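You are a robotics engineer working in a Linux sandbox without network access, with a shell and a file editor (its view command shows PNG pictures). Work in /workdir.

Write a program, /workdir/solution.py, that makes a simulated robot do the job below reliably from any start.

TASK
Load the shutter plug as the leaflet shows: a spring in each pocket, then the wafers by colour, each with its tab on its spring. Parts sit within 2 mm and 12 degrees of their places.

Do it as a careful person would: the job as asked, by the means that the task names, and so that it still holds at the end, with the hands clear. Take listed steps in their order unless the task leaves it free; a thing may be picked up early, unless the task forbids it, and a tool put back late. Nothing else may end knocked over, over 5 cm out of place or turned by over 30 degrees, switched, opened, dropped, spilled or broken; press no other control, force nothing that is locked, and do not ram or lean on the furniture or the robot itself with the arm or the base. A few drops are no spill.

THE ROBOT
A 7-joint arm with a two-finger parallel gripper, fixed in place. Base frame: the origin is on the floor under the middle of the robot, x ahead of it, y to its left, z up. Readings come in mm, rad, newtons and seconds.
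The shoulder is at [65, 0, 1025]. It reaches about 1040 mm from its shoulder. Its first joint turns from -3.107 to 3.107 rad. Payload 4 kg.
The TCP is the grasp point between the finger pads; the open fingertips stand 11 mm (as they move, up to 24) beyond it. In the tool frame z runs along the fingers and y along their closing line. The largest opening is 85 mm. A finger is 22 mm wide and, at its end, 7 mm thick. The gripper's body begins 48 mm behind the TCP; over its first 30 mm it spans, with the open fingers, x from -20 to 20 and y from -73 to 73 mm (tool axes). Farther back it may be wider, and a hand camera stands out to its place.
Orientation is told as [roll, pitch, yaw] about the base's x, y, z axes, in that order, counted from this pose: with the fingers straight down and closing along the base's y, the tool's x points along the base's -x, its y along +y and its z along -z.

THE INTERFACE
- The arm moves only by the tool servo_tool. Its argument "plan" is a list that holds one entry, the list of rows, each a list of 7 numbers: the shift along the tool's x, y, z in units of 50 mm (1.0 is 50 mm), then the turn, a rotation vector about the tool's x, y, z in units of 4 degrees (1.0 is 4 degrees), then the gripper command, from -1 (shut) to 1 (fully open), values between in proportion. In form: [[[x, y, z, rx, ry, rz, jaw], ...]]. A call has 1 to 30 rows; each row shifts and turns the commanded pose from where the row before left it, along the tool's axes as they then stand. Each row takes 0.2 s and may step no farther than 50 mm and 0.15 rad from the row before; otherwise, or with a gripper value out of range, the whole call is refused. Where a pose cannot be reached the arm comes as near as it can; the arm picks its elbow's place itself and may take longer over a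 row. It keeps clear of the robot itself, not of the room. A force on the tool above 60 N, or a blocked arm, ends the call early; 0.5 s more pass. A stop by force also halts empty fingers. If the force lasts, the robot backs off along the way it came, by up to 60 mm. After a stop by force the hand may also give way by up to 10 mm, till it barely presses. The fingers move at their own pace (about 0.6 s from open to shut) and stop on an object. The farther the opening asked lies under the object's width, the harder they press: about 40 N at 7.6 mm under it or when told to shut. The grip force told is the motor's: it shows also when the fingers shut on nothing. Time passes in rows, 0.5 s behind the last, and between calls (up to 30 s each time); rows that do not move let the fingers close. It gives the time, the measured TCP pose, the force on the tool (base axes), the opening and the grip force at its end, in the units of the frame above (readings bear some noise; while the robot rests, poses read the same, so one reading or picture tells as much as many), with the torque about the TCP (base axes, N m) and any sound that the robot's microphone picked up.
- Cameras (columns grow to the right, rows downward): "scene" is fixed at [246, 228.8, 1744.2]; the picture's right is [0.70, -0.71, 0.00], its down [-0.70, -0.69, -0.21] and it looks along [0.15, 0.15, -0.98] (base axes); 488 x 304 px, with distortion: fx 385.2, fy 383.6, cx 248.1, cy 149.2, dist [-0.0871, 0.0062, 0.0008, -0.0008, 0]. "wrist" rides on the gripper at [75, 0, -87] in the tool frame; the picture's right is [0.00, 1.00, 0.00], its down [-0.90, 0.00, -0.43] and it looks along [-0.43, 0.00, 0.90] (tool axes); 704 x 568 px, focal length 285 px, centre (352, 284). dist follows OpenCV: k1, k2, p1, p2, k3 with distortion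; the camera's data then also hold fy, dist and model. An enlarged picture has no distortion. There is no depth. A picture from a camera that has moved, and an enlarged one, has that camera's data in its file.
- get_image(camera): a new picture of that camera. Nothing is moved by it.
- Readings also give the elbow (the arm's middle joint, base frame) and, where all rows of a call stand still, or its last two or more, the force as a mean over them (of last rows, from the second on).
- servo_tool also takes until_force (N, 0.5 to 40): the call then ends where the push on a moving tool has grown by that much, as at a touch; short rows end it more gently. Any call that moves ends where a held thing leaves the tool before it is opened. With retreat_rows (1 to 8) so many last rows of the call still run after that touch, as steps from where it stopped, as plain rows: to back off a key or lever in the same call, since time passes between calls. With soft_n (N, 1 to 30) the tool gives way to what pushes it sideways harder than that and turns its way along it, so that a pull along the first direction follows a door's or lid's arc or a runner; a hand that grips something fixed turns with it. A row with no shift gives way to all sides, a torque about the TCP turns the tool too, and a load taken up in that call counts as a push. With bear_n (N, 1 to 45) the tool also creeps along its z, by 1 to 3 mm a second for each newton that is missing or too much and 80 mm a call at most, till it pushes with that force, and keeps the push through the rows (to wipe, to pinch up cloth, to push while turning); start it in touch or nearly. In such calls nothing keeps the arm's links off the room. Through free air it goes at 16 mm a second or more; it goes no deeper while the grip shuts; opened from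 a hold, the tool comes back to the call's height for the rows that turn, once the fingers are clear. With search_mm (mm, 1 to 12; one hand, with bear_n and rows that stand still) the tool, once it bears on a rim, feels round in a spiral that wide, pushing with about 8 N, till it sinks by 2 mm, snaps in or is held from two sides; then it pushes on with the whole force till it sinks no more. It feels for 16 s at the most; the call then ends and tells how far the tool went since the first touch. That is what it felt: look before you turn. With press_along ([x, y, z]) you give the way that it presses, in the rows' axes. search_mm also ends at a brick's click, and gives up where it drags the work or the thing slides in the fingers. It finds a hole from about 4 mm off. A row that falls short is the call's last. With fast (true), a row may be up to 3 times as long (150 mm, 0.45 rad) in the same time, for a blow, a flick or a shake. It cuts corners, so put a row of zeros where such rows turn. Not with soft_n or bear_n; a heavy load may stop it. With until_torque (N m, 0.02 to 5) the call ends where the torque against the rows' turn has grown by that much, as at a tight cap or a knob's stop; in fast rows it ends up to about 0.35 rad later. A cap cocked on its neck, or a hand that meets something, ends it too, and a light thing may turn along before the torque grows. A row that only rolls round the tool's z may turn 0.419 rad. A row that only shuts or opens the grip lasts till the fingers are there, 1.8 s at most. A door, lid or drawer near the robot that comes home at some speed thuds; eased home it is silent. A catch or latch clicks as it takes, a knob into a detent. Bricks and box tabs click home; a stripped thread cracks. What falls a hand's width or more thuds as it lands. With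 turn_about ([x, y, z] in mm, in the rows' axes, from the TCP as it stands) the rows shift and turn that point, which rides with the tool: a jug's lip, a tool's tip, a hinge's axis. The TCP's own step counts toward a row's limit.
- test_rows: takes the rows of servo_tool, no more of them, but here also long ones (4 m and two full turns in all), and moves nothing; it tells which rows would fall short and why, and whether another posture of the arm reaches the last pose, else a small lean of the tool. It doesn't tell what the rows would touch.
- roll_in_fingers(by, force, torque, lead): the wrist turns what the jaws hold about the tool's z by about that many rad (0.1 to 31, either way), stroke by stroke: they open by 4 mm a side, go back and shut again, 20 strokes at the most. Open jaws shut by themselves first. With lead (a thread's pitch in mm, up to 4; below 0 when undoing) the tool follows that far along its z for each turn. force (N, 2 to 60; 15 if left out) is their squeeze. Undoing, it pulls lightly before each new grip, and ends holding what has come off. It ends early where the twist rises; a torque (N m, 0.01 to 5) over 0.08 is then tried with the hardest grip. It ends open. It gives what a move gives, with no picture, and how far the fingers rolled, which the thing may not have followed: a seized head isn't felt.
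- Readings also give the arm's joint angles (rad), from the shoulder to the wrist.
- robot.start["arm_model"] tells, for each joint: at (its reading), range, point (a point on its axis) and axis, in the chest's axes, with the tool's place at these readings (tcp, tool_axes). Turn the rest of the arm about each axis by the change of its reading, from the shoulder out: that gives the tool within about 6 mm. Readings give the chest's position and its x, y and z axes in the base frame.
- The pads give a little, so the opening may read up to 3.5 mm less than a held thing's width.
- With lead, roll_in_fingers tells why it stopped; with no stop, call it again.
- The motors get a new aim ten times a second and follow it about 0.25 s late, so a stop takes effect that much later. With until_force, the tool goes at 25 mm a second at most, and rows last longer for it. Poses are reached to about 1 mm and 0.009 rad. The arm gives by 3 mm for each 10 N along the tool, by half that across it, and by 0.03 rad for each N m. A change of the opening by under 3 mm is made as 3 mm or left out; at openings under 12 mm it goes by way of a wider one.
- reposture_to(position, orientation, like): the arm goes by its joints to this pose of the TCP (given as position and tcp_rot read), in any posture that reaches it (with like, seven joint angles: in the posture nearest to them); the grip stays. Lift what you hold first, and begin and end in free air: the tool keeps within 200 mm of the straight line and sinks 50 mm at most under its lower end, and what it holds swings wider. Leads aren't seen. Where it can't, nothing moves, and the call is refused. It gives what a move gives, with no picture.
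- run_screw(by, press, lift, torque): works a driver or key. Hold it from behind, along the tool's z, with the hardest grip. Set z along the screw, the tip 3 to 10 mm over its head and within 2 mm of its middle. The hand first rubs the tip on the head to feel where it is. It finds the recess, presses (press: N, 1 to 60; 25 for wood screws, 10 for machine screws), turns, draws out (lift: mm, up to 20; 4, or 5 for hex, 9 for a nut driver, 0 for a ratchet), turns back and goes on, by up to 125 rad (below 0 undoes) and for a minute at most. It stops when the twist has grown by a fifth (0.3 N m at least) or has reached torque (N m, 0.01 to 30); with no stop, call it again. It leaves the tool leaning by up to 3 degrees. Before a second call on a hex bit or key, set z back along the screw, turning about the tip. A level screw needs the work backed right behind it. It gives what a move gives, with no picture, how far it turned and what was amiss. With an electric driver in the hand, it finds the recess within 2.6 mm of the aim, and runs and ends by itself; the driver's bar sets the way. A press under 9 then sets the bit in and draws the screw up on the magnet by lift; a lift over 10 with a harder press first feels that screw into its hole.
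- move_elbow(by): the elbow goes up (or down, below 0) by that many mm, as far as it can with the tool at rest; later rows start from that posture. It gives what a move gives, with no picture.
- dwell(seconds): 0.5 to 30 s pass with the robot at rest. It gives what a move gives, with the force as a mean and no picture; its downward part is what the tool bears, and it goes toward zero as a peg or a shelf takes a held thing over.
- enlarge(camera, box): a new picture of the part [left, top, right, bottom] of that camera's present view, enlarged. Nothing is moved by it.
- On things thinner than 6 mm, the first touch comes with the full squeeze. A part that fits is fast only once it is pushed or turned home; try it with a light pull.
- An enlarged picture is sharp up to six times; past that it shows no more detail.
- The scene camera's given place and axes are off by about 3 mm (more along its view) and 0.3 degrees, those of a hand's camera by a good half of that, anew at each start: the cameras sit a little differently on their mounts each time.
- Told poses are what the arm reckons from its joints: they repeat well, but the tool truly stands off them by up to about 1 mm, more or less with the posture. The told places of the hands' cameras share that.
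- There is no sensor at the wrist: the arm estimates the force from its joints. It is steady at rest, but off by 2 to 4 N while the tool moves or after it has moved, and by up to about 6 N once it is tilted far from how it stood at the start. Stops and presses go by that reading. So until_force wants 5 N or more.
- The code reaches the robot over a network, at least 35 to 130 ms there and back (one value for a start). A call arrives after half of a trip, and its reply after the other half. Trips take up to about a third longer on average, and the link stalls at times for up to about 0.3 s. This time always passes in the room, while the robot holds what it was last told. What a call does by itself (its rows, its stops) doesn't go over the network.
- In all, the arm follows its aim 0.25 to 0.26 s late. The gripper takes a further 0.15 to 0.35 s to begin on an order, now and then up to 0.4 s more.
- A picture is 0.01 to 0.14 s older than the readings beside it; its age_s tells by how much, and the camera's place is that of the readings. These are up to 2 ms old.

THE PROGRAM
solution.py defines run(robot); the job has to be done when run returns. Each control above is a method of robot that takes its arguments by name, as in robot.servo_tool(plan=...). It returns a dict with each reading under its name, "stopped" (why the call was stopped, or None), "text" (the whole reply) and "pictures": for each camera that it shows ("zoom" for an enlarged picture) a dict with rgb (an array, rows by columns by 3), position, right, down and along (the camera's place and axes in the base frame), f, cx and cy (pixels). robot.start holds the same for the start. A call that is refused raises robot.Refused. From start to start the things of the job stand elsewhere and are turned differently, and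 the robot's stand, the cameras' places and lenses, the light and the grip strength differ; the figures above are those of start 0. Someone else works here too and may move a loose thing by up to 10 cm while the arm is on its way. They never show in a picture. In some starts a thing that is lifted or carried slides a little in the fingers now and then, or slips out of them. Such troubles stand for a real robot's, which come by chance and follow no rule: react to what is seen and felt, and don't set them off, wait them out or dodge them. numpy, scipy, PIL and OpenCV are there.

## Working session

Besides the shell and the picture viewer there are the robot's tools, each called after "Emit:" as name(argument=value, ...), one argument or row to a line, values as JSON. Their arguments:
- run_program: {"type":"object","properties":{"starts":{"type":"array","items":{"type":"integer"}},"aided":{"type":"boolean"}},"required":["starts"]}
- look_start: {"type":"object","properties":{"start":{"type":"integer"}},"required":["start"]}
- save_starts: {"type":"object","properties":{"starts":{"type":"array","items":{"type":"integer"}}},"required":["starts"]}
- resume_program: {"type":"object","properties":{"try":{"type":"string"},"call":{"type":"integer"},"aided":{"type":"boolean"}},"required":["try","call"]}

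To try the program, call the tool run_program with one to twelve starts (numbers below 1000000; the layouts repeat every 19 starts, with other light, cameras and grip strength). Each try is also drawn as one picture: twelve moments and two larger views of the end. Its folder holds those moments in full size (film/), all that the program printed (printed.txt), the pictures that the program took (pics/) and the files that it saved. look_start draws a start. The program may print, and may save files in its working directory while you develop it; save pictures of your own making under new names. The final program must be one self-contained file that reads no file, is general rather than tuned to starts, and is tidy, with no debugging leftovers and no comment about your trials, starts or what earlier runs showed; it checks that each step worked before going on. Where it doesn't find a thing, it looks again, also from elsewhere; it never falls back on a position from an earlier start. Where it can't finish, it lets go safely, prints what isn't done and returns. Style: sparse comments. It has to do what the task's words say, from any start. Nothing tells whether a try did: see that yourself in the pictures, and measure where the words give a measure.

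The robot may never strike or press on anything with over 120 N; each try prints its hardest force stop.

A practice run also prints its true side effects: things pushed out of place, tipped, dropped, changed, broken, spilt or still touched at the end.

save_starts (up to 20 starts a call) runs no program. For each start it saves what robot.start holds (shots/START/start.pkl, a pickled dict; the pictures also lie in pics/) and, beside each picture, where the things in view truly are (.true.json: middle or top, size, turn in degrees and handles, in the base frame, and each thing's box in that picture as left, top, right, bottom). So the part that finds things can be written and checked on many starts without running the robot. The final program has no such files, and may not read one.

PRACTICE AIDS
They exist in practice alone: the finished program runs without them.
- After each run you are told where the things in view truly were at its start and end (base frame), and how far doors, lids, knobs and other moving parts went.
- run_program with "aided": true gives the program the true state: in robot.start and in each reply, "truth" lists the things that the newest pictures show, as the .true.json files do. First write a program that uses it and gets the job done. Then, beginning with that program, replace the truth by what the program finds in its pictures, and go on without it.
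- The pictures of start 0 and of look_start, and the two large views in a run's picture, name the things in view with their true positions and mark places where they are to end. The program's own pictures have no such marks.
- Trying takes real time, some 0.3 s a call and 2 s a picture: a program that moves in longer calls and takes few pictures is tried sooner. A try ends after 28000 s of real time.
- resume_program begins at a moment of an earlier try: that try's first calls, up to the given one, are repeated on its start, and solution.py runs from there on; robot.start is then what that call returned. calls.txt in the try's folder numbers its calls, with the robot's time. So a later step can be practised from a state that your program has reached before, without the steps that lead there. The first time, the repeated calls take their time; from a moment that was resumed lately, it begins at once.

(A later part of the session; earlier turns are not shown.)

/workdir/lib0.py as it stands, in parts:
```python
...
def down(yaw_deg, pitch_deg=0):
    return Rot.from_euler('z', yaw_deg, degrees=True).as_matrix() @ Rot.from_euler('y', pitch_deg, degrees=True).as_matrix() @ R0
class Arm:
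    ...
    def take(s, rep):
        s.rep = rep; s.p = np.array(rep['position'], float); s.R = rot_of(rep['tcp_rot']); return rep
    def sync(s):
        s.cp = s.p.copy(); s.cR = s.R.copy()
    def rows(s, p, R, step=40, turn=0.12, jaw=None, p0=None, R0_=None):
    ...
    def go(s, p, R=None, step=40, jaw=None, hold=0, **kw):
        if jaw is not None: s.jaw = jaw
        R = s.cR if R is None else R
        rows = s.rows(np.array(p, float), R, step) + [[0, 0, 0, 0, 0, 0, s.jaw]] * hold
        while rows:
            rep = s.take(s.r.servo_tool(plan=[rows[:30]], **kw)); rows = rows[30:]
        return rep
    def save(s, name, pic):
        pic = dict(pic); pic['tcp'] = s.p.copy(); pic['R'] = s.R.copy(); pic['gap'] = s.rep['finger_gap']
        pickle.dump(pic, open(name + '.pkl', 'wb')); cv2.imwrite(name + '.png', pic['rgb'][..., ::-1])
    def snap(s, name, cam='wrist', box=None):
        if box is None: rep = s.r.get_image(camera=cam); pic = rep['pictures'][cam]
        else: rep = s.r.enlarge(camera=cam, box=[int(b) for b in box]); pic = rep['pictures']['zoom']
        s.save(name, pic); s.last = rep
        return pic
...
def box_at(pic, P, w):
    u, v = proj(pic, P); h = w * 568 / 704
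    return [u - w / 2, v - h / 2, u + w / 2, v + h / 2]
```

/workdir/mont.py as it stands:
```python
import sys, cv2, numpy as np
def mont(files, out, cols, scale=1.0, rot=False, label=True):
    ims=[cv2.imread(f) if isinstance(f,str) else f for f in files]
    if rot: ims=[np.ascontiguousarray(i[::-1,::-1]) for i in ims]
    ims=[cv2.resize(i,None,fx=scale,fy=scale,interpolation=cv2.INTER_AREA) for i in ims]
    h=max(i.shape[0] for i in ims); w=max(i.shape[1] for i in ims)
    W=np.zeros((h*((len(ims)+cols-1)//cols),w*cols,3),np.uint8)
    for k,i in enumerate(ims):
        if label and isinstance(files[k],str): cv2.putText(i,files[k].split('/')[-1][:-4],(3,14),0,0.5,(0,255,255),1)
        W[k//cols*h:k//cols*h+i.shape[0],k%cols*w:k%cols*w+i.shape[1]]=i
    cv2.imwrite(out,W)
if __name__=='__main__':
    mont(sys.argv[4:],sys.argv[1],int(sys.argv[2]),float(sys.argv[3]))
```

View /workdir/pics/m2.png

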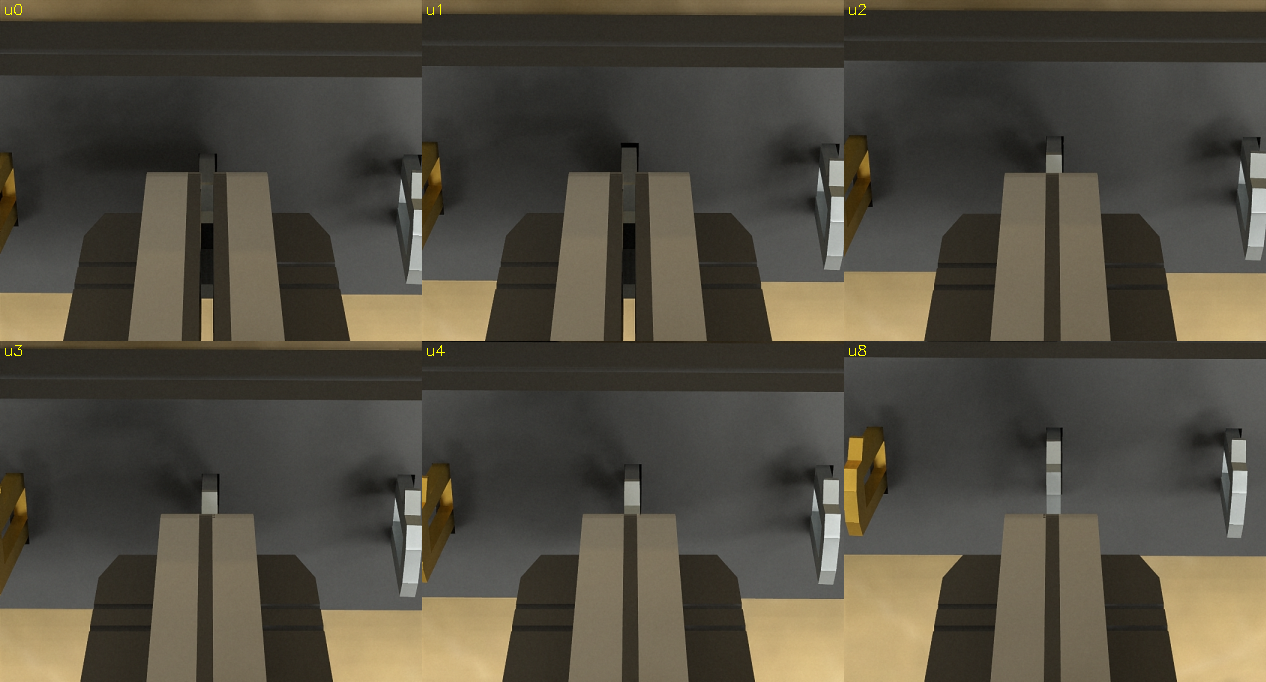

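```bash
cd /workdir; python3 - <<'EOF'
s=open('lib0.py').read()
s=s.replace("""            rep = s.take(s.r.servo_tool(plan=[rows[:30]], **kw)); rows = rows[30:]
""","""            rep = s.take(s.r.servo_tool(plan=[rows[:30]], **kw)); rows = rows[30:]
            if rep['stopped']: s.sync(); return rep
        if hold:
            e = s.R.T @ (s.p - s.cp); s.cp = s.cp + s.R @ (e - 0.85 * np.clip(e, -0.5, 0.5))
            w = Rot.from_matrix(s.cR.T @ s.R).as_rotvec(); s.cR = s.cR @ Rot.from_rotvec(w - 0.85 * np.clip(w, -0.0045, 0.0045)).as_matrix()
""")
open('lib0.py','w').write(s)
EOF
cat lib0.py > solution.py; cat >> solution.py <<'EOF'
import sys
def run(robot):
    sys.stdout = open('log.txt', 'w', buffering=1)
    a = Arm(robot)
    def show(tag):
        r = a.rep; print(tag, r['t'], r['position'], (a.R.T @ (a.p - a.cp)).round(2), r['finger_gap'], r['grasp_force'], r['contact_force'], r['stopped'])
    def zoom(name, P, w=118):
        pic = dict(position=a.p + a.R @ [75, 0, -87.5], right=a.R[:, 1], down=a.R @ [-0.9025, 0, -0.4307], along=a.R @ [-0.4307, 0, 0.9025], f=284.6, cx=352, cy=284)
        a.snap(name, box=box_at(pic, P, w))
    R = down(-45)
    plug = np.array([459.6, 424.3, 776])
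    a.go([400, 380, 1000], R, hold=2)
    a.go(plug + [0, 0, 70], R, hold=2); zoom('p0', plug); zoom('p1', plug - [0, 0, 15], 236)
    a.go(a.cp + [-60, -60, 0], hold=6, jaw=-1); zoom('f0', a.p + a.R @ [11, 0, 5])
    s = np.array([279., 439, 740])
    a.go(s + [0, 0, 120], R, jaw=-0.4, hold=2)
    a.go(s + [0, 0, 24 + 20] - R @ [7, 0, 0], R, hold=3)
    a.go(s + [0, 0, 24 + 6.5] - R @ [7, 0, 0], R, hold=3); show('pre'); zoom('s0', s + [0, 0, 5])
    a.go(a.cp, jaw=-1, hold=6); show('grip'); zoom('s1', s + [0, 0, 5])
    a.go(a.cp + [0, 0, 60], hold=3); show('up'); zoom('s2', a.p + R @ [7, 0, 26])
    a.go(plug + [0, 0, 80], hold=3)
    a.go(plug + R @ [16.25 - 7, 7.8, 0] + [0, 0, 11 + 24 + 7], hold=3); show('hover'); zoom('s3', a.p + R @ [7, 0, 26]);  zoom('s4', a.p + R @ [7, 0, 26], 236)
    a.go(plug + [0, 0, 80], hold=3)
    a.go(s + [0, 0, 70], hold=2); a.go(s + [0, 0, 24 + 6.7] - R @ [7, 0, 0], hold=3); show('down')
    a.go(a.cp, jaw=-0.4, hold=6); show('open')
    a.go(s + [0, 0, 120])
    for k, (w, yaw) in enumerate((([502., 254, 774], -65), ([490., 280, 774], -245), ([526., 204, 774], -65))):
        R = down(yaw); w = np.array(w)
        a.go(w + [0, 0, 100], R, hold=2)
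        a.go(w + [0, 0, 50], R, hold=3, jaw=-0.3); zoom(f'w{k}0', w - [0, 0, 8])
        a.go(w + [0, 0, 24 - 7], R, hold=3); show('pre'); zoom(f'w{k}1', w - [0, 0, 8])
        a.go(a.cp, jaw=-1, hold=6); show('grip'); zoom(f'w{k}2', w - [0, 0, 8]); g = a.p.copy()
        a.go(a.cp + [0, 0, 12], step=3); a.go(a.cp + [0, 0, 50], hold=3); show('up')
        a.go(plug + [-50, -50, 80], down(-45), hold=3);  zoom(f'w{k}3', a.p - [0, 0, 28]); show('carry')
        if k == 0:
            a.go(plug + a.cR @ [3.25, 1.4, 0] + [0, 0, 80], hold=3)
            a.go(plug + a.cR @ [3.25, 1.4, 0] + [0, 0, 13 + 39], hold=3); show('hover'); zoom('h0', a.p - [0, 0, 32]);  zoom('h1', a.p - [0, 0, 32], 236)
            a.go(a.cp + [0, 0, 40])
        a.go([400 + 40 * k, 330 - 50 * k, 850], hold=2); a.go([400 + 40 * k, 330 - 50 * k, 781], hold=2); a.go(a.cp, jaw=-0.3, hold=6); a.go(a.cp + [0, 0, 60], hold=2); zoom(f'w{k}4', [400 + 40 * k, 330 - 50 * k, 745])
EOF
```

```text
(no output)
```

Emit:
run_program(
  starts=[1],
)

```text
start 1: the program ran to its end; ended at 97 s after 76 calls; force stops 0; side effects: none; picture: runs/014_start1/film.png
truly, at the start (base frame, mm): brass wafer middle [490.0, 280.0, 763.0], turned -65.0 degrees; steel wafer middle [514.0, 229.0, 763.0], turned -65.0 degrees; steel wafer middle [502.0, 254.0, 763.0], turned -65.0 degrees; brass wafer middle [478.0, 305.0, 763.0], turned -65.0 degrees; spring holder middle [318.0, 523.0, 750.0], turned -45.0 degrees; shutter plug middle [460.0, 424.0, 776.0], turned -45.0 degrees; wafer holder middle [507.0, 241.0, 749.0], turned -65.0 degrees
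truly, at the end (base frame, mm): copper wafer middle [537.0, 178.0, 763.0], turned -64.0 degrees; brass wafer middle [489.0, 279.0, 763.0], turned -64.0 degrees; steel wafer middle [513.0, 229.0, 763.0], turned -64.0 degrees; steel wafer middle [391.0, 337.0, 741.0], turned -128.0 degrees; copper wafer middle [481.0, 229.0, 751.0], turned -45.0 degrees; brass wafer middle [477.0, 304.0, 763.0], turned -64.0 degrees; wafer holder middle [506.0, 241.0, 749.0], turned -64.0 degrees; shutter plug middle [460.0, 424.0, 776.0], turned -45.0 degrees; spring holder middle [318.0, 523.0, 750.0], turned -45.0 degrees; leaflet middle [656.0, 551.0, 873.0], turned -28.0 degrees
```

```bash
cd /workdir; cat runs/014_start1/log.txt; python3 -c "
from mont import *
d='runs/014_start1/'
mont([cv2.resize(cv2.imread(d+f's{k}.png')[164:404,232:472],None,fx=2,fy=2,interpolation=cv2.INTER_CUBIC) for k in (0,1,2,3)]+[cv2.imread(d+k+'.png')[40:520,112:592] for k in 's4 w00 w01 w02 w03 w13 h0 h1'.split()],'pics/m.png',4)
"
```

```text
pre 11.7 [283.8, 434.3, 770.4] [0.22 0.02 0.06] 25.9 0.0 [-0.4, 0.2, 0.0] None
grip 14.6 [283.8, 434.4, 770.5] [ 0.25  0.08 -0.03] 4.1 40.0 [-0.5, 0.1, -0.1] None
up 16.3 [283.8, 434.6, 830.2] [0.33 0.18 0.23] 4.1 40.4 [0.1, -1.1, -1.4] None
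hover 19.9 [458.4, 436.5, 817.6] [ 0.15 -0.01  0.37] 4.1 40.9 [-0.1, -0.3, -0.4] None
down 24.9 [283.7, 433.8, 770.7] [-0.02 -0.32 -0.01] 4.1 40.0 [1.4, -1.1, -1.0] None
open 27.3 [283.7, 433.8, 770.8] [-0.02 -0.27 -0.1 ] 25.9 0.0 [1.2, -1.2, -1.1] None
pre 34.2 [501.9, 254.0, 791.4] [ 0.02 -0.04 -0.33] 30.0 0.0 [-0.6, -1.5, -3.1] None
grip 36.9 [502.2, 254.0, 792.4] [-0.09  0.2  -0.43] 11.1 44.9 [0.1, -0.5, 0.1] None
up 39.9 [502.1, 253.8, 853.4] [-0.15  0.03  0.43] 11.1 45.1 [0.2, -0.8, -0.8] None
carry 41.9 [408.8, 374.6, 854.8] [ 0.43 -0.29  0.43] 11.1 45.1 [0.1, -2.5, -1.7] None
hover 45.0 [458.2, 427.6, 827.8] [ 0.03 -0.06  0.18] 11.1 44.8 [-0.3, -1.1, -1.0] None
pre 59.6 [474.2, 288.5, 868.0] [-0.42  0.42 -0.42] 30.0 0.1 [0.1, -0.4, -0.5] None
grip 62.1 [474.2, 288.5, 867.9] [-0.36  0.36 -0.28] 0.0 35.2 [0.0, -0.4, -0.7] None
up 64.5 [472.2, 288.2, 921.6] [0.05 0.43 0.43] 0.0 35.3 [0.3, -0.3, -2.0] None
carry 69.7 [409.6, 375.3, 855.2] [0.43 0.43 0.42] 0.0 35.5 [0.1, -1.8, -0.7] None
pre 81.3 [525.6, 203.9, 791.4] [ 0.06 -0.34 -0.35] 30.0 0.1 [0.7, -1.4, -0.4] None
grip 84.0 [525.8, 204.0, 791.9] [ 0.05 -0.1  -0.43] 11.5 44.7 [1.1, -1.1, 0.4] None
up 87.1 [526.3, 204.5, 853.1] [0.27 0.42 0.32] 11.5 45.3 [-0.2, -1.4, -2.4] None
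carry 89.5 [409.0, 373.9, 855.5] [ 0.1  -0.43  0.42] 11.5 44.8 [-0.9, -1.5, -0.6] None
```

View /workdir/pics/m.png

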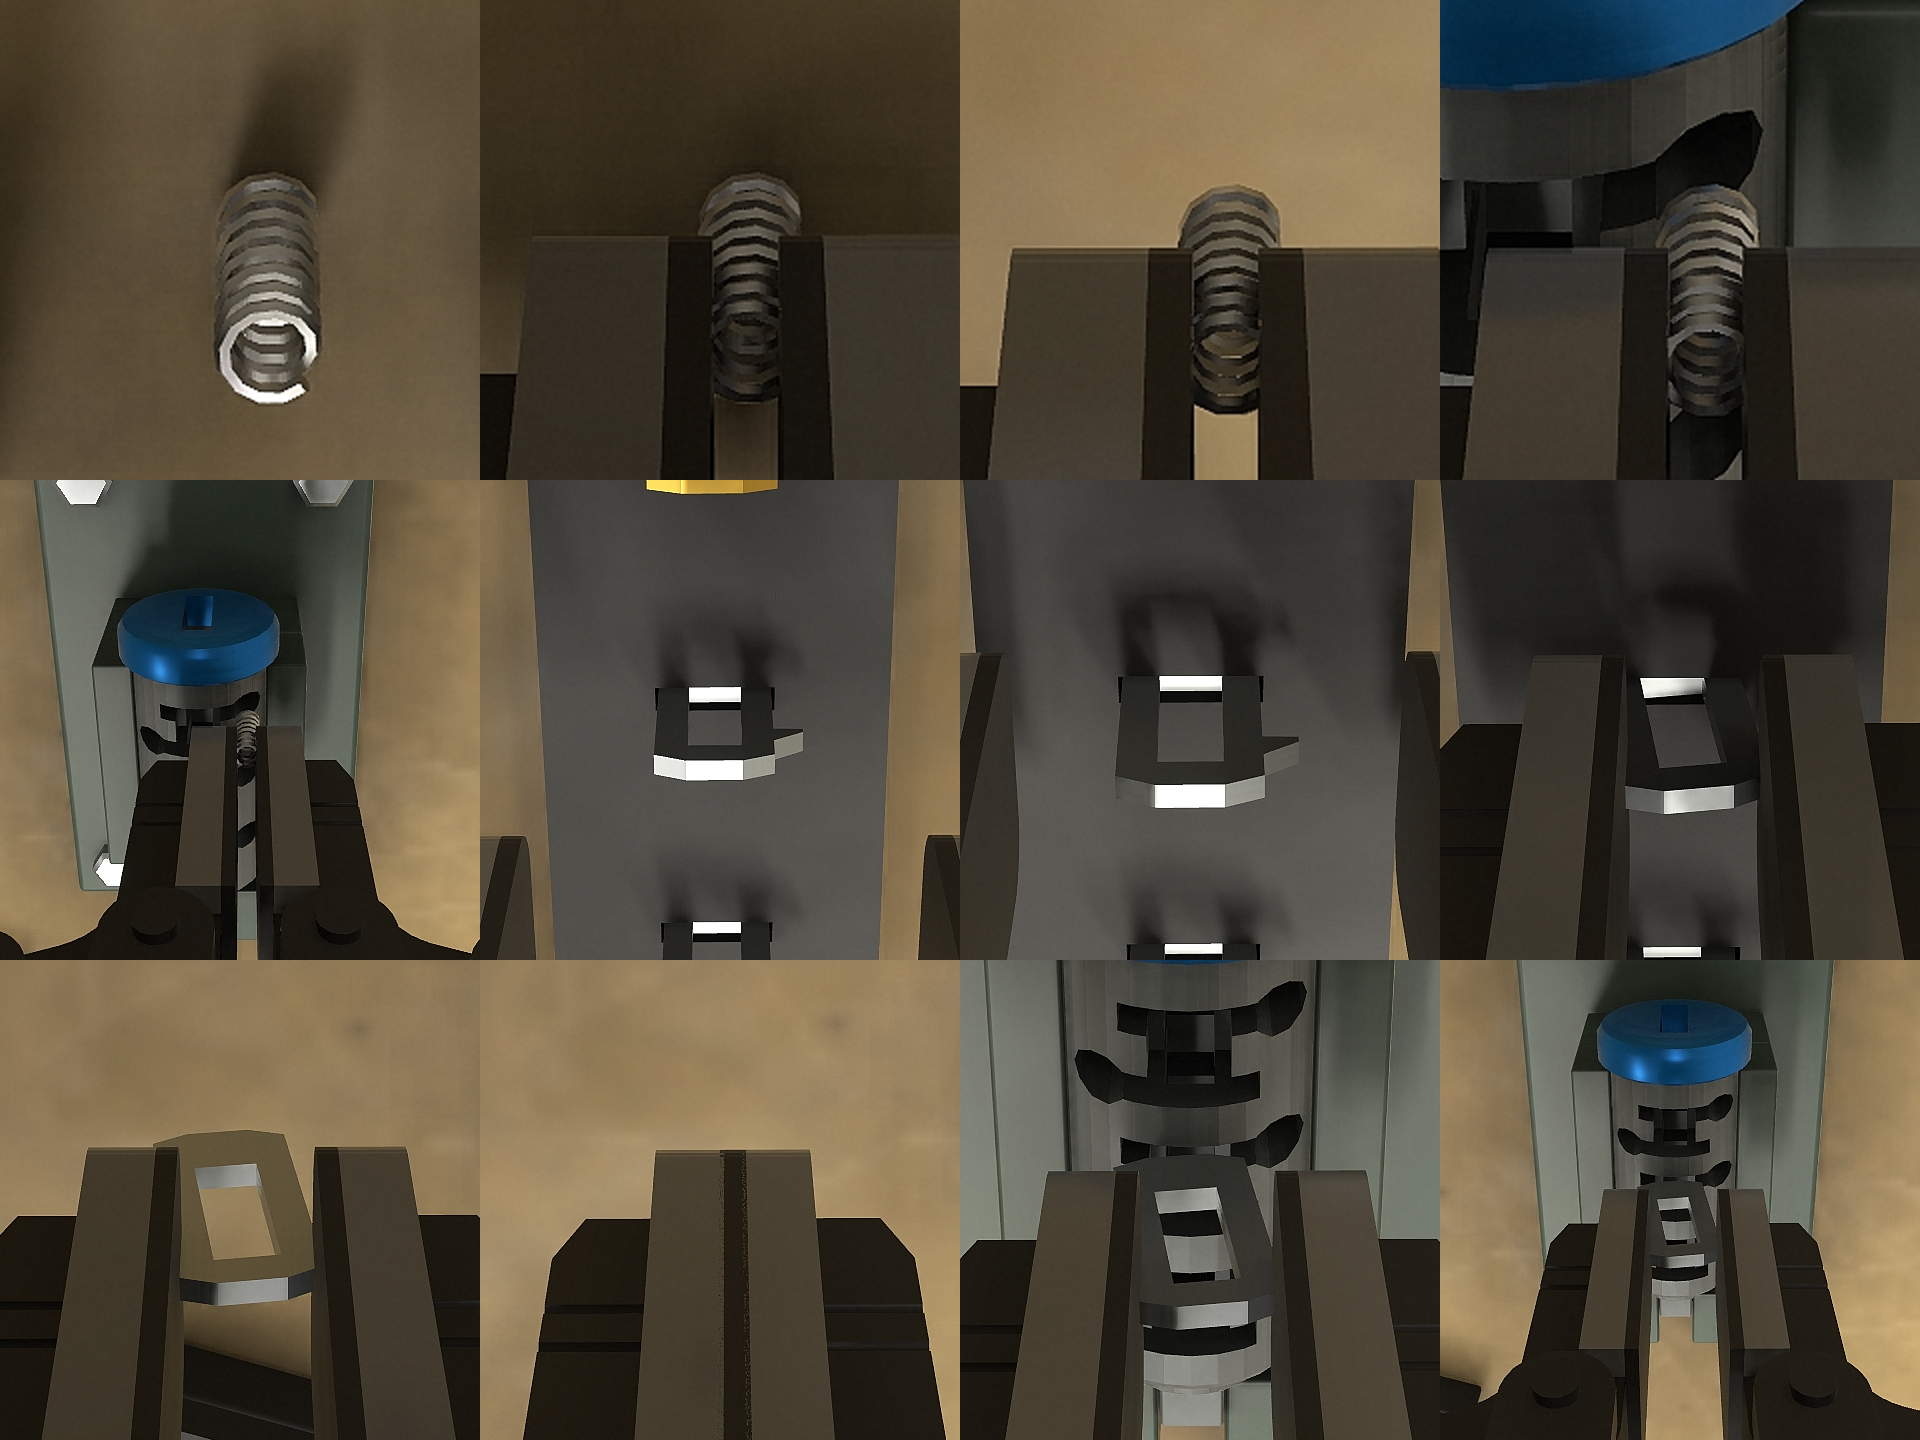

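```bash
cd /workdir; ls; cat lib0.py; cat fit0.py; cat mont.py; cat solution.py | tail -80
```

```text
fit0.py
lib0.py
mont.py
pics
plot.py
runs
shots
solution.py
start0
import numpy as np, cv2, pickle, time
from scipy.spatial.transform import Rotation as Rot
R0 = np.diag([-1.0, 1.0, -1.0])
def rot_of(rpy):
    return Rot.from_euler('xyz', rpy).as_matrix() @ R0
def down(yaw_deg, pitch_deg=0):
    return Rot.from_euler('z', yaw_deg, degrees=True).as_matrix() @ Rot.from_euler('y', pitch_deg, degrees=True).as_matrix() @ R0
class Arm:
    def __init__(s, robot):
        s.r = robot; s.take(robot.start); s.sync(); s.jaw = 1.0; s.n = 0; s.log = []
    def take(s, rep):
        s.rep = rep; s.p = np.array(rep['position'], float); s.R = rot_of(rep['tcp_rot']); return rep
    def sync(s):
        s.cp = s.p.copy(); s.cR = s.R.copy()
    def rows(s, p, R, step=40, turn=0.12, jaw=None, p0=None, R0_=None):
        p0 = s.cp; Ra = s.cR
        rv = Rot.from_matrix(Ra.T @ R).as_rotvec()
        n = int(max(1, np.ceil(np.linalg.norm(p - p0) / step), np.ceil(np.linalg.norm(rv) / turn)))
        out = []
        for i in range(n):
            d = np.round(s.cR.T @ (p0 + (p - p0) * (i + 1) / n - s.cp), 1)
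            w = np.round(np.degrees(Rot.from_matrix(s.cR.T @ Ra @ Rot.from_rotvec(rv * (i + 1) / n).as_matrix()).as_rotvec()), 1)
            out.append([*(d / 50), *(w / 4), s.jaw if jaw is None else jaw])
            s.cp = s.cp + s.cR @ d; s.cR = s.cR @ Rot.from_rotvec(np.radians(w)).as_matrix()
        return [[float(v) for v in r] for r in out]
    def go(s, p, R=None, step=40, jaw=None, hold=0, **kw):
        if jaw is not None: s.jaw = jaw
        R = s.cR if R is None else R
        rows = s.rows(np.array(p, float), R, step) + [[0, 0, 0, 0, 0, 0, s.jaw]] * hold
        while rows:
            rep = s.take(s.r.servo_tool(plan=[rows[:30]], **kw)); rows = rows[30:]
            if rep['stopped']: s.sync(); return rep
        if hold:
            e = s.R.T @ (s.p - s.cp); s.cp = s.cp + s.R @ (e - 0.85 * np.clip(e, -0.5, 0.5))
            w = Rot.from_matrix(s.cR.T @ s.R).as_rotvec(); s.cR = s.cR @ Rot.from_rotvec(w - 0.85 * np.clip(w, -0.0045, 0.0045)).as_matrix()
        return rep
    def save(s, name, pic):
        pic = dict(pic); pic['tcp'] = s.p.copy(); pic['R'] = s.R.copy(); pic['gap'] = s.rep['finger_gap']
        pickle.dump(pic, open(name + '.pkl', 'wb')); cv2.imwrite(name + '.png', pic['rgb'][..., ::-1])
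    def snap(s, name, cam='wrist', box=None):
        if box is None: rep = s.r.get_image(camera=cam); pic = rep['pictures'][cam]
        else: rep = s.r.enlarge(camera=cam, box=[int(b) for b in box]); pic = rep['pictures']['zoom']
        s.save(name, pic); s.last = rep
        return pic
def proj(pic, P):
    d = np.asarray(P, float) - pic['position']
    z = d @ pic['along']
    return np.stack([pic['cx'] + pic['f'] * (d @ pic['right']) / z, pic['cy'] + pic.get('fy', pic['f']) * (d @ pic['down']) / z], -1)
def box_at(pic, P, w):
    u, v = proj(pic, P); h = w * 568 / 704
    return [u - w / 2, v - h / 2, u + w / 2, v + h / 2]
import numpy as np, cv2, pickle
from scipy.ndimage import map_coordinates, gaussian_filter1d
from scipy.optimize import least_squares
from lib0 import *
def load(f): return pickle.load(open(f,'rb'))
def camR(pic):
    M=np.stack([pic['right'],pic['down'],pic['along']],1); u,_,v=np.linalg.svd(M); return u@v
def pj(pic,Pc): return np.stack([pic['cx']+pic['f']*Pc[:,0]/Pc[:,2]-0.5,pic['cy']+pic['f']*Pc[:,1]/Pc[:,2]-0.5],1)
def plug_model(g):
    pitch,w,L,py,pr,r=g
    P=[];N=[]
    Z=lambda y:np.sqrt(r*r-y*y)
    def add(x,y,nx,ny):
        P.append([x,y,Z(y)]); N.append([x+nx*.05,y+ny*.05,Z(y+ny*.05)])
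    for i in range(6):
        X=(i-2.5)*pitch; s=1 if i%2==0 else -1
        for y in np.arange(-5.5,5.3,0.5):
            add(X-s*w/2,s*y,-s,0)
            if abs(y)>3.9: add(X+s*w/2,s*y,s,0)
        for x in (-.7,-.35,0,.35,.7): add(X+x,-s*L/2,0,-s)
        for a in np.radians(np.arange(-130,131,10)):
            add(X+pr*np.sin(a),s*(py+pr*np.cos(a)),np.sin(a),s*np.cos(a))
    return np.array(P),np.array(N)
def edges(img,uv,n,span,pol=1):
    t=np.arange(-span,span+.01,0.5)
    S=uv[:,None]+n[:,None]*t[None,:,None]
    tt=np.stack([-n[:,1],n[:,0]],1)
    v=sum(map_coordinates(img,[S[...,1]+k*tt[:,None,1],S[...,0]+k*tt[:,None,0]],order=1,mode='nearest') for k in(-1,0,1))/3
    d=gaussian_filter1d(v,2,axis=1,order=1,mode='nearest')*2
    d=d*pol if pol is not None else abs(d)
    k=np.clip(d.argmax(1),1,len(t)-2); i=np.arange(len(k))
    a,b,c=d[i,k-1],d[i,k],d[i,k+1]
    off=t[k]+0.5*np.clip(0.5*(a-c)/np.minimum(a-2*b+c,-1e-9),-1,1)
    return off,b
def draw(pic,uv,s=2,col=(0,0,255),im=None):
    if im is None: im=cv2.resize(pic['rgb'][...,::-1],None,fx=s,fy=s,interpolation=cv2.INTER_CUBIC)
    for u,v in uv: cv2.circle(im,(int(round(((u+.5)*s-.5)*16)),int(round(((v+.5)*s-.5)*16))),16,col,-1,cv2.LINE_AA,4)
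    return im
G0=[6.5,2.6,12.1,7.8,2.3,11.0]
def fit_plug(pic,Rp,tp,g=G0,free_rot=False):
    img=pic['rgb'].astype(float).mean(2); Rc=camR(pic)
    P,N=plug_model(g)
    def cam(x,P):
        Rr=Rot.from_rotvec(x[3:6] if free_rot else [0,0,x[5]]).as_matrix()
        return pj(pic,((P@Rp.T)@Rr.T+tp+x[:3]-pic['position'])@Rc)
    x=np.zeros(6)
    gy,gx=np.gradient(cv2.GaussianBlur(img,(0,0),2))
    uv=cam(x,P); n=cam(x,N)-uv; n/=np.linalg.norm(n,axis=1)[:,None]
    best=None
    for du in range(-60,61,2):
        q=np.clip((uv[None]+np.stack([np.full(61,du),np.arange(-60,61,2)],1)[:,None]).round().astype(int),0,[703,567])
        sc=np.clip(gx[q[...,1],q[...,0]]*n[:,0]+gy[q[...,1],q[...,0]]*n[:,1],-5,5).sum(1)
        if best is None or sc.max()>best[0]: best=(sc.max(),du,-60+2*sc.argmax())
    D=(tp+[0,0,10]-pic['position'])@pic['along']
    x[:3]=(best[1]*pic['right']+best[2]*pic['down'])*D/pic['f']
    for span in (8,5,3,3):
        uv=cam(x,P); n=cam(x,N)-uv
        tg=np.roll(uv,-1,0)-uv
        n/=np.linalg.norm(n,axis=1)[:,None]
        off,b=edges(img,uv,n,span); ok=b>3
        tgt=uv+n*off[:,None]
        r=least_squares(lambda x:((cam(x,P)-tgt)*n).sum(1)[ok],x,loss='cauchy',f_scale=0.7); x=r.x
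    return x,tgt,n,ok,cam,np.median(abs(r.fun))
import sys, cv2, numpy as np
def mont(files, out, cols, scale=1.0, rot=False, label=True):
    ims=[cv2.imread(f) if isinstance(f,str) else f for f in files]
    if rot: ims=[np.ascontiguousarray(i[::-1,::-1]) for i in ims]
    ims=[cv2.resize(i,None,fx=scale,fy=scale,interpolation=cv2.INTER_AREA) for i in ims]
    h=max(i.shape[0] for i in ims); w=max(i.shape[1] for i in ims)
    W=np.zeros((h*((len(ims)+cols-1)//cols),w*cols,3),np.uint8)
    for k,i in enumerate(ims):
        if label and isinstance(files[k],str): cv2.putText(i,files[k].split('/')[-1][:-4],(3,14),0,0.5,(0,255,255),1)
        W[k//cols*h:k//cols*h+i.shape[0],k%cols*w:k%cols*w+i.shape[1]]=i
    cv2.imwrite(out,W)
if __name__=='__main__':
    mont(sys.argv[4:],sys.argv[1],int(sys.argv[2]),float(sys.argv[3]))
    def take(s, rep):
        s.rep = rep; s.p = np.array(rep['position'], float); s.R = rot_of(rep['tcp_rot']); return rep
    def sync(s):
        s.cp = s.p.copy(); s.cR = s.R.copy()
    def rows(s, p, R, step=40, turn=0.12, jaw=None, p0=None, R0_=None):
        p0 = s.cp; Ra = s.cR
        rv = Rot.from_matrix(Ra.T @ R).as_rotvec()
        n = int(max(1, np.ceil(np.linalg.norm(p - p0) / step), np.ceil(np.linalg.norm(rv) / turn)))
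        out = []
        for i in range(n):
            d = np.round(s.cR.T @ (p0 + (p - p0) * (i + 1) / n - s.cp), 1)
            w = np.round(np.degrees(Rot.from_matrix(s.cR.T @ Ra @ Rot.from_rotvec(rv * (i + 1) / n).as_matrix()).as_rotvec()), 1)
            out.append([*(d / 50), *(w / 4), s.jaw if jaw is None else jaw])
            s.cp = s.cp + s.cR @ d; s.cR = s.cR @ Rot.from_rotvec(np.radians(w)).as_matrix()
        return [[float(v) for v in r] for r in out]
    def go(s, p, R=None, step=40, jaw=None, hold=0, **kw):
        if jaw is not None: s.jaw = jaw
        R = s.cR if R is None else R
        rows = s.rows(np.array(p, float), R, step) + [[0, 0, 0, 0, 0, 0, s.jaw]] * hold
        while rows:
            rep = s.take(s.r.servo_tool(plan=[rows[:30]], **kw)); rows = rows[30:]
            if rep['stopped']: s.sync(); return rep
        if hold:
            e = s.R.T @ (s.p - s.cp); s.cp = s.cp + s.R @ (e - 0.85 * np.clip(e, -0.5, 0.5))
            w = Rot.from_matrix(s.cR.T @ s.R).as_rotvec(); s.cR = s.cR @ Rot.from_rotvec(w - 0.85 * np.clip(w, -0.0045, 0.0045)).as_matrix()
        return rep
    def save(s, name, pic):
        pic = dict(pic); pic['tcp'] = s.p.copy(); pic['R'] = s.R.copy(); pic['gap'] = s.rep['finger_gap']
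        pickle.dump(pic, open(name + '.pkl', 'wb')); cv2.imwrite(name + '.png', pic['rgb'][..., ::-1])
    def snap(s, name, cam='wrist', box=None):
        if box is None: rep = s.r.get_image(camera=cam); pic = rep['pictures'][cam]
        else: rep = s.r.enlarge(camera=cam, box=[int(b) for b in box]); pic = rep['pictures']['zoom']
        s.save(name, pic); s.last = rep
        return pic
def proj(pic, P):
    d = np.asarray(P, float) - pic['position']
    z = d @ pic['along']
    return np.stack([pic['cx'] + pic['f'] * (d @ pic['right']) / z, pic['cy'] + pic.get('fy', pic['f']) * (d @ pic['down']) / z], -1)
def box_at(pic, P, w):
    u, v = proj(pic, P); h = w * 568 / 704
    return [u - w / 2, v - h / 2, u + w / 2, v + h / 2]
import sys
def run(robot):
    sys.stdout = open('log.txt', 'w', buffering=1)
    a = Arm(robot)
    def show(tag):
        r = a.rep; print(tag, r['t'], r['position'], (a.R.T @ (a.p - a.cp)).round(2), r['finger_gap'], r['grasp_force'], r['contact_force'], r['stopped'])
    def zoom(name, P, w=118):
        pic = dict(position=a.p + a.R @ [75, 0, -87.5], right=a.R[:, 1], down=a.R @ [-0.9025, 0, -0.4307], along=a.R @ [-0.4307, 0, 0.9025], f=284.6, cx=352, cy=284)
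        a.snap(name, box=box_at(pic, P, w))
    R = down(-45)
    plug = np.array([459.6, 424.3, 776])
    a.go([400, 380, 1000], R, hold=2)
    a.go(plug + [0, 0, 70], R, hold=2); zoom('p0', plug); zoom('p1', plug - [0, 0, 15], 236)
    a.go(a.cp + [-60, -60, 0], hold=6, jaw=-1); zoom('f0', a.p + a.R @ [11, 0, 5])
    s = np.array([279., 439, 740])
    a.go(s + [0, 0, 120], R, jaw=-0.4, hold=2)
    a.go(s + [0, 0, 24 + 20] - R @ [7, 0, 0], R, hold=3)
    a.go(s + [0, 0, 24 + 6.5] - R @ [7, 0, 0], R, hold=3); show('pre'); zoom('s0', s + [0, 0, 5])
    a.go(a.cp, jaw=-1, hold=6); show('grip'); zoom('s1', s + [0, 0, 5])
    a.go(a.cp + [0, 0, 60], hold=3); show('up'); zoom('s2', a.p + R @ [7, 0, 26])
    a.go(plug + [0, 0, 80], hold=3)
    a.go(plug + R @ [16.25 - 7, 7.8, 0] + [0, 0, 11 + 24 + 7], hold=3); show('hover'); zoom('s3', a.p + R @ [7, 0, 26]);  zoom('s4', a.p + R @ [7, 0, 26], 236)
    a.go(plug + [0, 0, 80], hold=3)
    a.go(s + [0, 0, 70], hold=2); a.go(s + [0, 0, 24 + 6.7] - R @ [7, 0, 0], hold=3); show('down')
    a.go(a.cp, jaw=-0.4, hold=6); show('open')
    a.go(s + [0, 0, 120])
    for k, (w, yaw) in enumerate((([502., 254, 774], -65), ([490., 280, 774], -245), ([526., 204, 774], -65))):
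        R = down(yaw); w = np.array(w)
        a.go(w + [0, 0, 100], R, hold=2)
        a.go(w + [0, 0, 50], R, hold=3, jaw=-0.3); zoom(f'w{k}0', w - [0, 0, 8])
        a.go(w + [0, 0, 24 - 7], R, hold=3); show('pre'); zoom(f'w{k}1', w - [0, 0, 8])
        a.go(a.cp, jaw=-1, hold=6); show('grip'); zoom(f'w{k}2', w - [0, 0, 8]); g = a.p.copy()
        a.go(a.cp + [0, 0, 12], step=3); a.go(a.cp + [0, 0, 50], hold=3); show('up')
        a.go(plug + [-50, -50, 80], down(-45), hold=3);  zoom(f'w{k}3', a.p - [0, 0, 28]); show('carry')
        if k == 0:
            a.go(plug + a.cR @ [3.25, 1.4, 0] + [0, 0, 80], hold=3)
            a.go(plug + a.cR @ [3.25, 1.4, 0] + [0, 0, 13 + 39], hold=3); show('hover'); zoom('h0', a.p - [0, 0, 32]);  zoom('h1', a.p - [0, 0, 32], 236)
            a.go(a.cp + [0, 0, 40])
        a.go([400 + 40 * k, 330 - 50 * k, 850], hold=2); a.go([400 + 40 * k, 330 - 50 * k, 781], hold=2); a.go(a.cp, jaw=-0.3, hold=6); a.go(a.cp + [0, 0, 60], hold=2); zoom(f'w{k}4', [400 + 40 * k, 330 - 50 * k, 745])
```

View /workdir/start0/pics/000_scene.png

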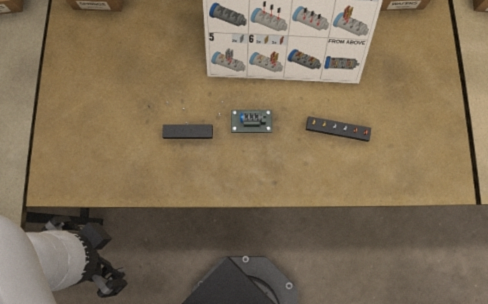

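View /workdir/start0/pics/000_wrist.png

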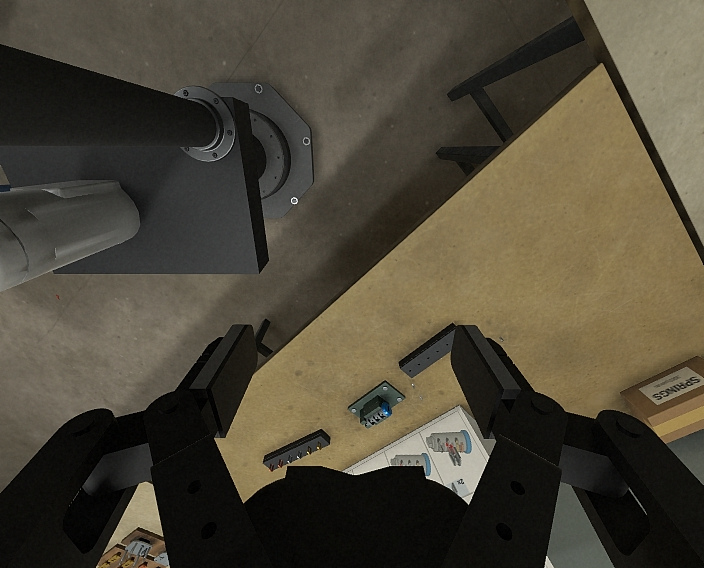

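```bash
cd /workdir; ls runs/014_start1; cat runs/014_start1/log.txt; cd runs/014_start1; python3 ../../mont.py /tmp/a.png 3 0.8 p0.png f0.png s1.png s2.png s3.png s4.png; python3 ../../mont.py /tmp/b.png 3 0.8 w00.png w01.png w02.png w03.png h0.png w13.png
```

```text
calls.txt
f0.pkl
f0.png
film
film.png
h0.pkl
h0.png
h1.pkl
h1.png
log.txt
p0.pkl
p0.png
p1.pkl
p1.png
pics
printed.txt
s0.pkl
s0.png
s1.pkl
s1.png
s2.pkl
s2.png
s3.pkl
s3.png
s4.pkl
s4.png
solution.py
w00.pkl
w00.png
w01.pkl
w01.png
w02.pkl
w02.png
w03.pkl
w03.png
w04.pkl
w04.png
w10.pkl
w10.png
w11.pkl
w11.png
w12.pkl
w12.png
w13.pkl
w13.png
w14.pkl
w14.png
w20.pkl
w20.png
w21.pkl
w21.png
w22.pkl
w22.png
w23.pkl
w23.png
w24.pkl
w24.png
pre 11.7 [283.8, 434.3, 770.4] [0.22 0.02 0.06] 25.9 0.0 [-0.4, 0.2, 0.0] None
grip 14.6 [283.8, 434.4, 770.5] [ 0.25  0.08 -0.03] 4.1 40.0 [-0.5, 0.1, -0.1] None
up 16.3 [283.8, 434.6, 830.2] [0.33 0.18 0.23] 4.1 40.4 [0.1, -1.1, -1.4] None
hover 19.9 [458.4, 436.5, 817.6] [ 0.15 -0.01  0.37] 4.1 40.9 [-0.1, -0.3, -0.4] None
down 24.9 [283.7, 433.8, 770.7] [-0.02 -0.32 -0.01] 4.1 40.0 [1.4, -1.1, -1.0] None
open 27.3 [283.7, 433.8, 770.8] [-0.02 -0.27 -0.1 ] 25.9 0.0 [1.2, -1.2, -1.1] None
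pre 34.2 [501.9, 254.0, 791.4] [ 0.02 -0.04 -0.33] 30.0 0.0 [-0.6, -1.5, -3.1] None
grip 36.9 [502.2, 254.0, 792.4] [-0.09  0.2  -0.43] 11.1 44.9 [0.1, -0.5, 0.1] None
up 39.9 [502.1, 253.8, 853.4] [-0.15  0.03  0.43] 11.1 45.1 [0.2, -0.8, -0.8] None
carry 41.9 [408.8, 374.6, 854.8] [ 0.43 -0.29  0.43] 11.1 45.1 [0.1, -2.5, -1.7] None
hover 45.0 [458.2, 427.6, 827.8] [ 0.03 -0.06  0.18] 11.1 44.8 [-0.3, -1.1, -1.0] None
pre 59.6 [474.2, 288.5, 868.0] [-0.42  0.42 -0.42] 30.0 0.1 [0.1, -0.4, -0.5] None
grip 62.1 [474.2, 288.5, 867.9] [-0.36  0.36 -0.28] 0.0 35.2 [0.0, -0.4, -0.7] None
up 64.5 [472.2, 288.2, 921.6] [0.05 0.43 0.43] 0.0 35.3 [0.3, -0.3, -2.0] None
carry 69.7 [409.6, 375.3, 855.2] [0.43 0.43 0.42] 0.0 35.5 [0.1, -1.8, -0.7] None
pre 81.3 [525.6, 203.9, 791.4] [ 0.06 -0.34 -0.35] 30.0 0.1 [0.7, -1.4, -0.4] None
grip 84.0 [525.8, 204.0, 791.9] [ 0.05 -0.1  -0.43] 11.5 44.7 [1.1, -1.1, 0.4] None
up 87.1 [526.3, 204.5, 853.1] [0.27 0.42 0.32] 11.5 45.3 [-0.2, -1.4, -2.4] None
carry 89.5 [409.0, 373.9, 855.5] [ 0.1  -0.43  0.42] 11.5 44.8 [-0.9, -1.5, -0.6] None
```

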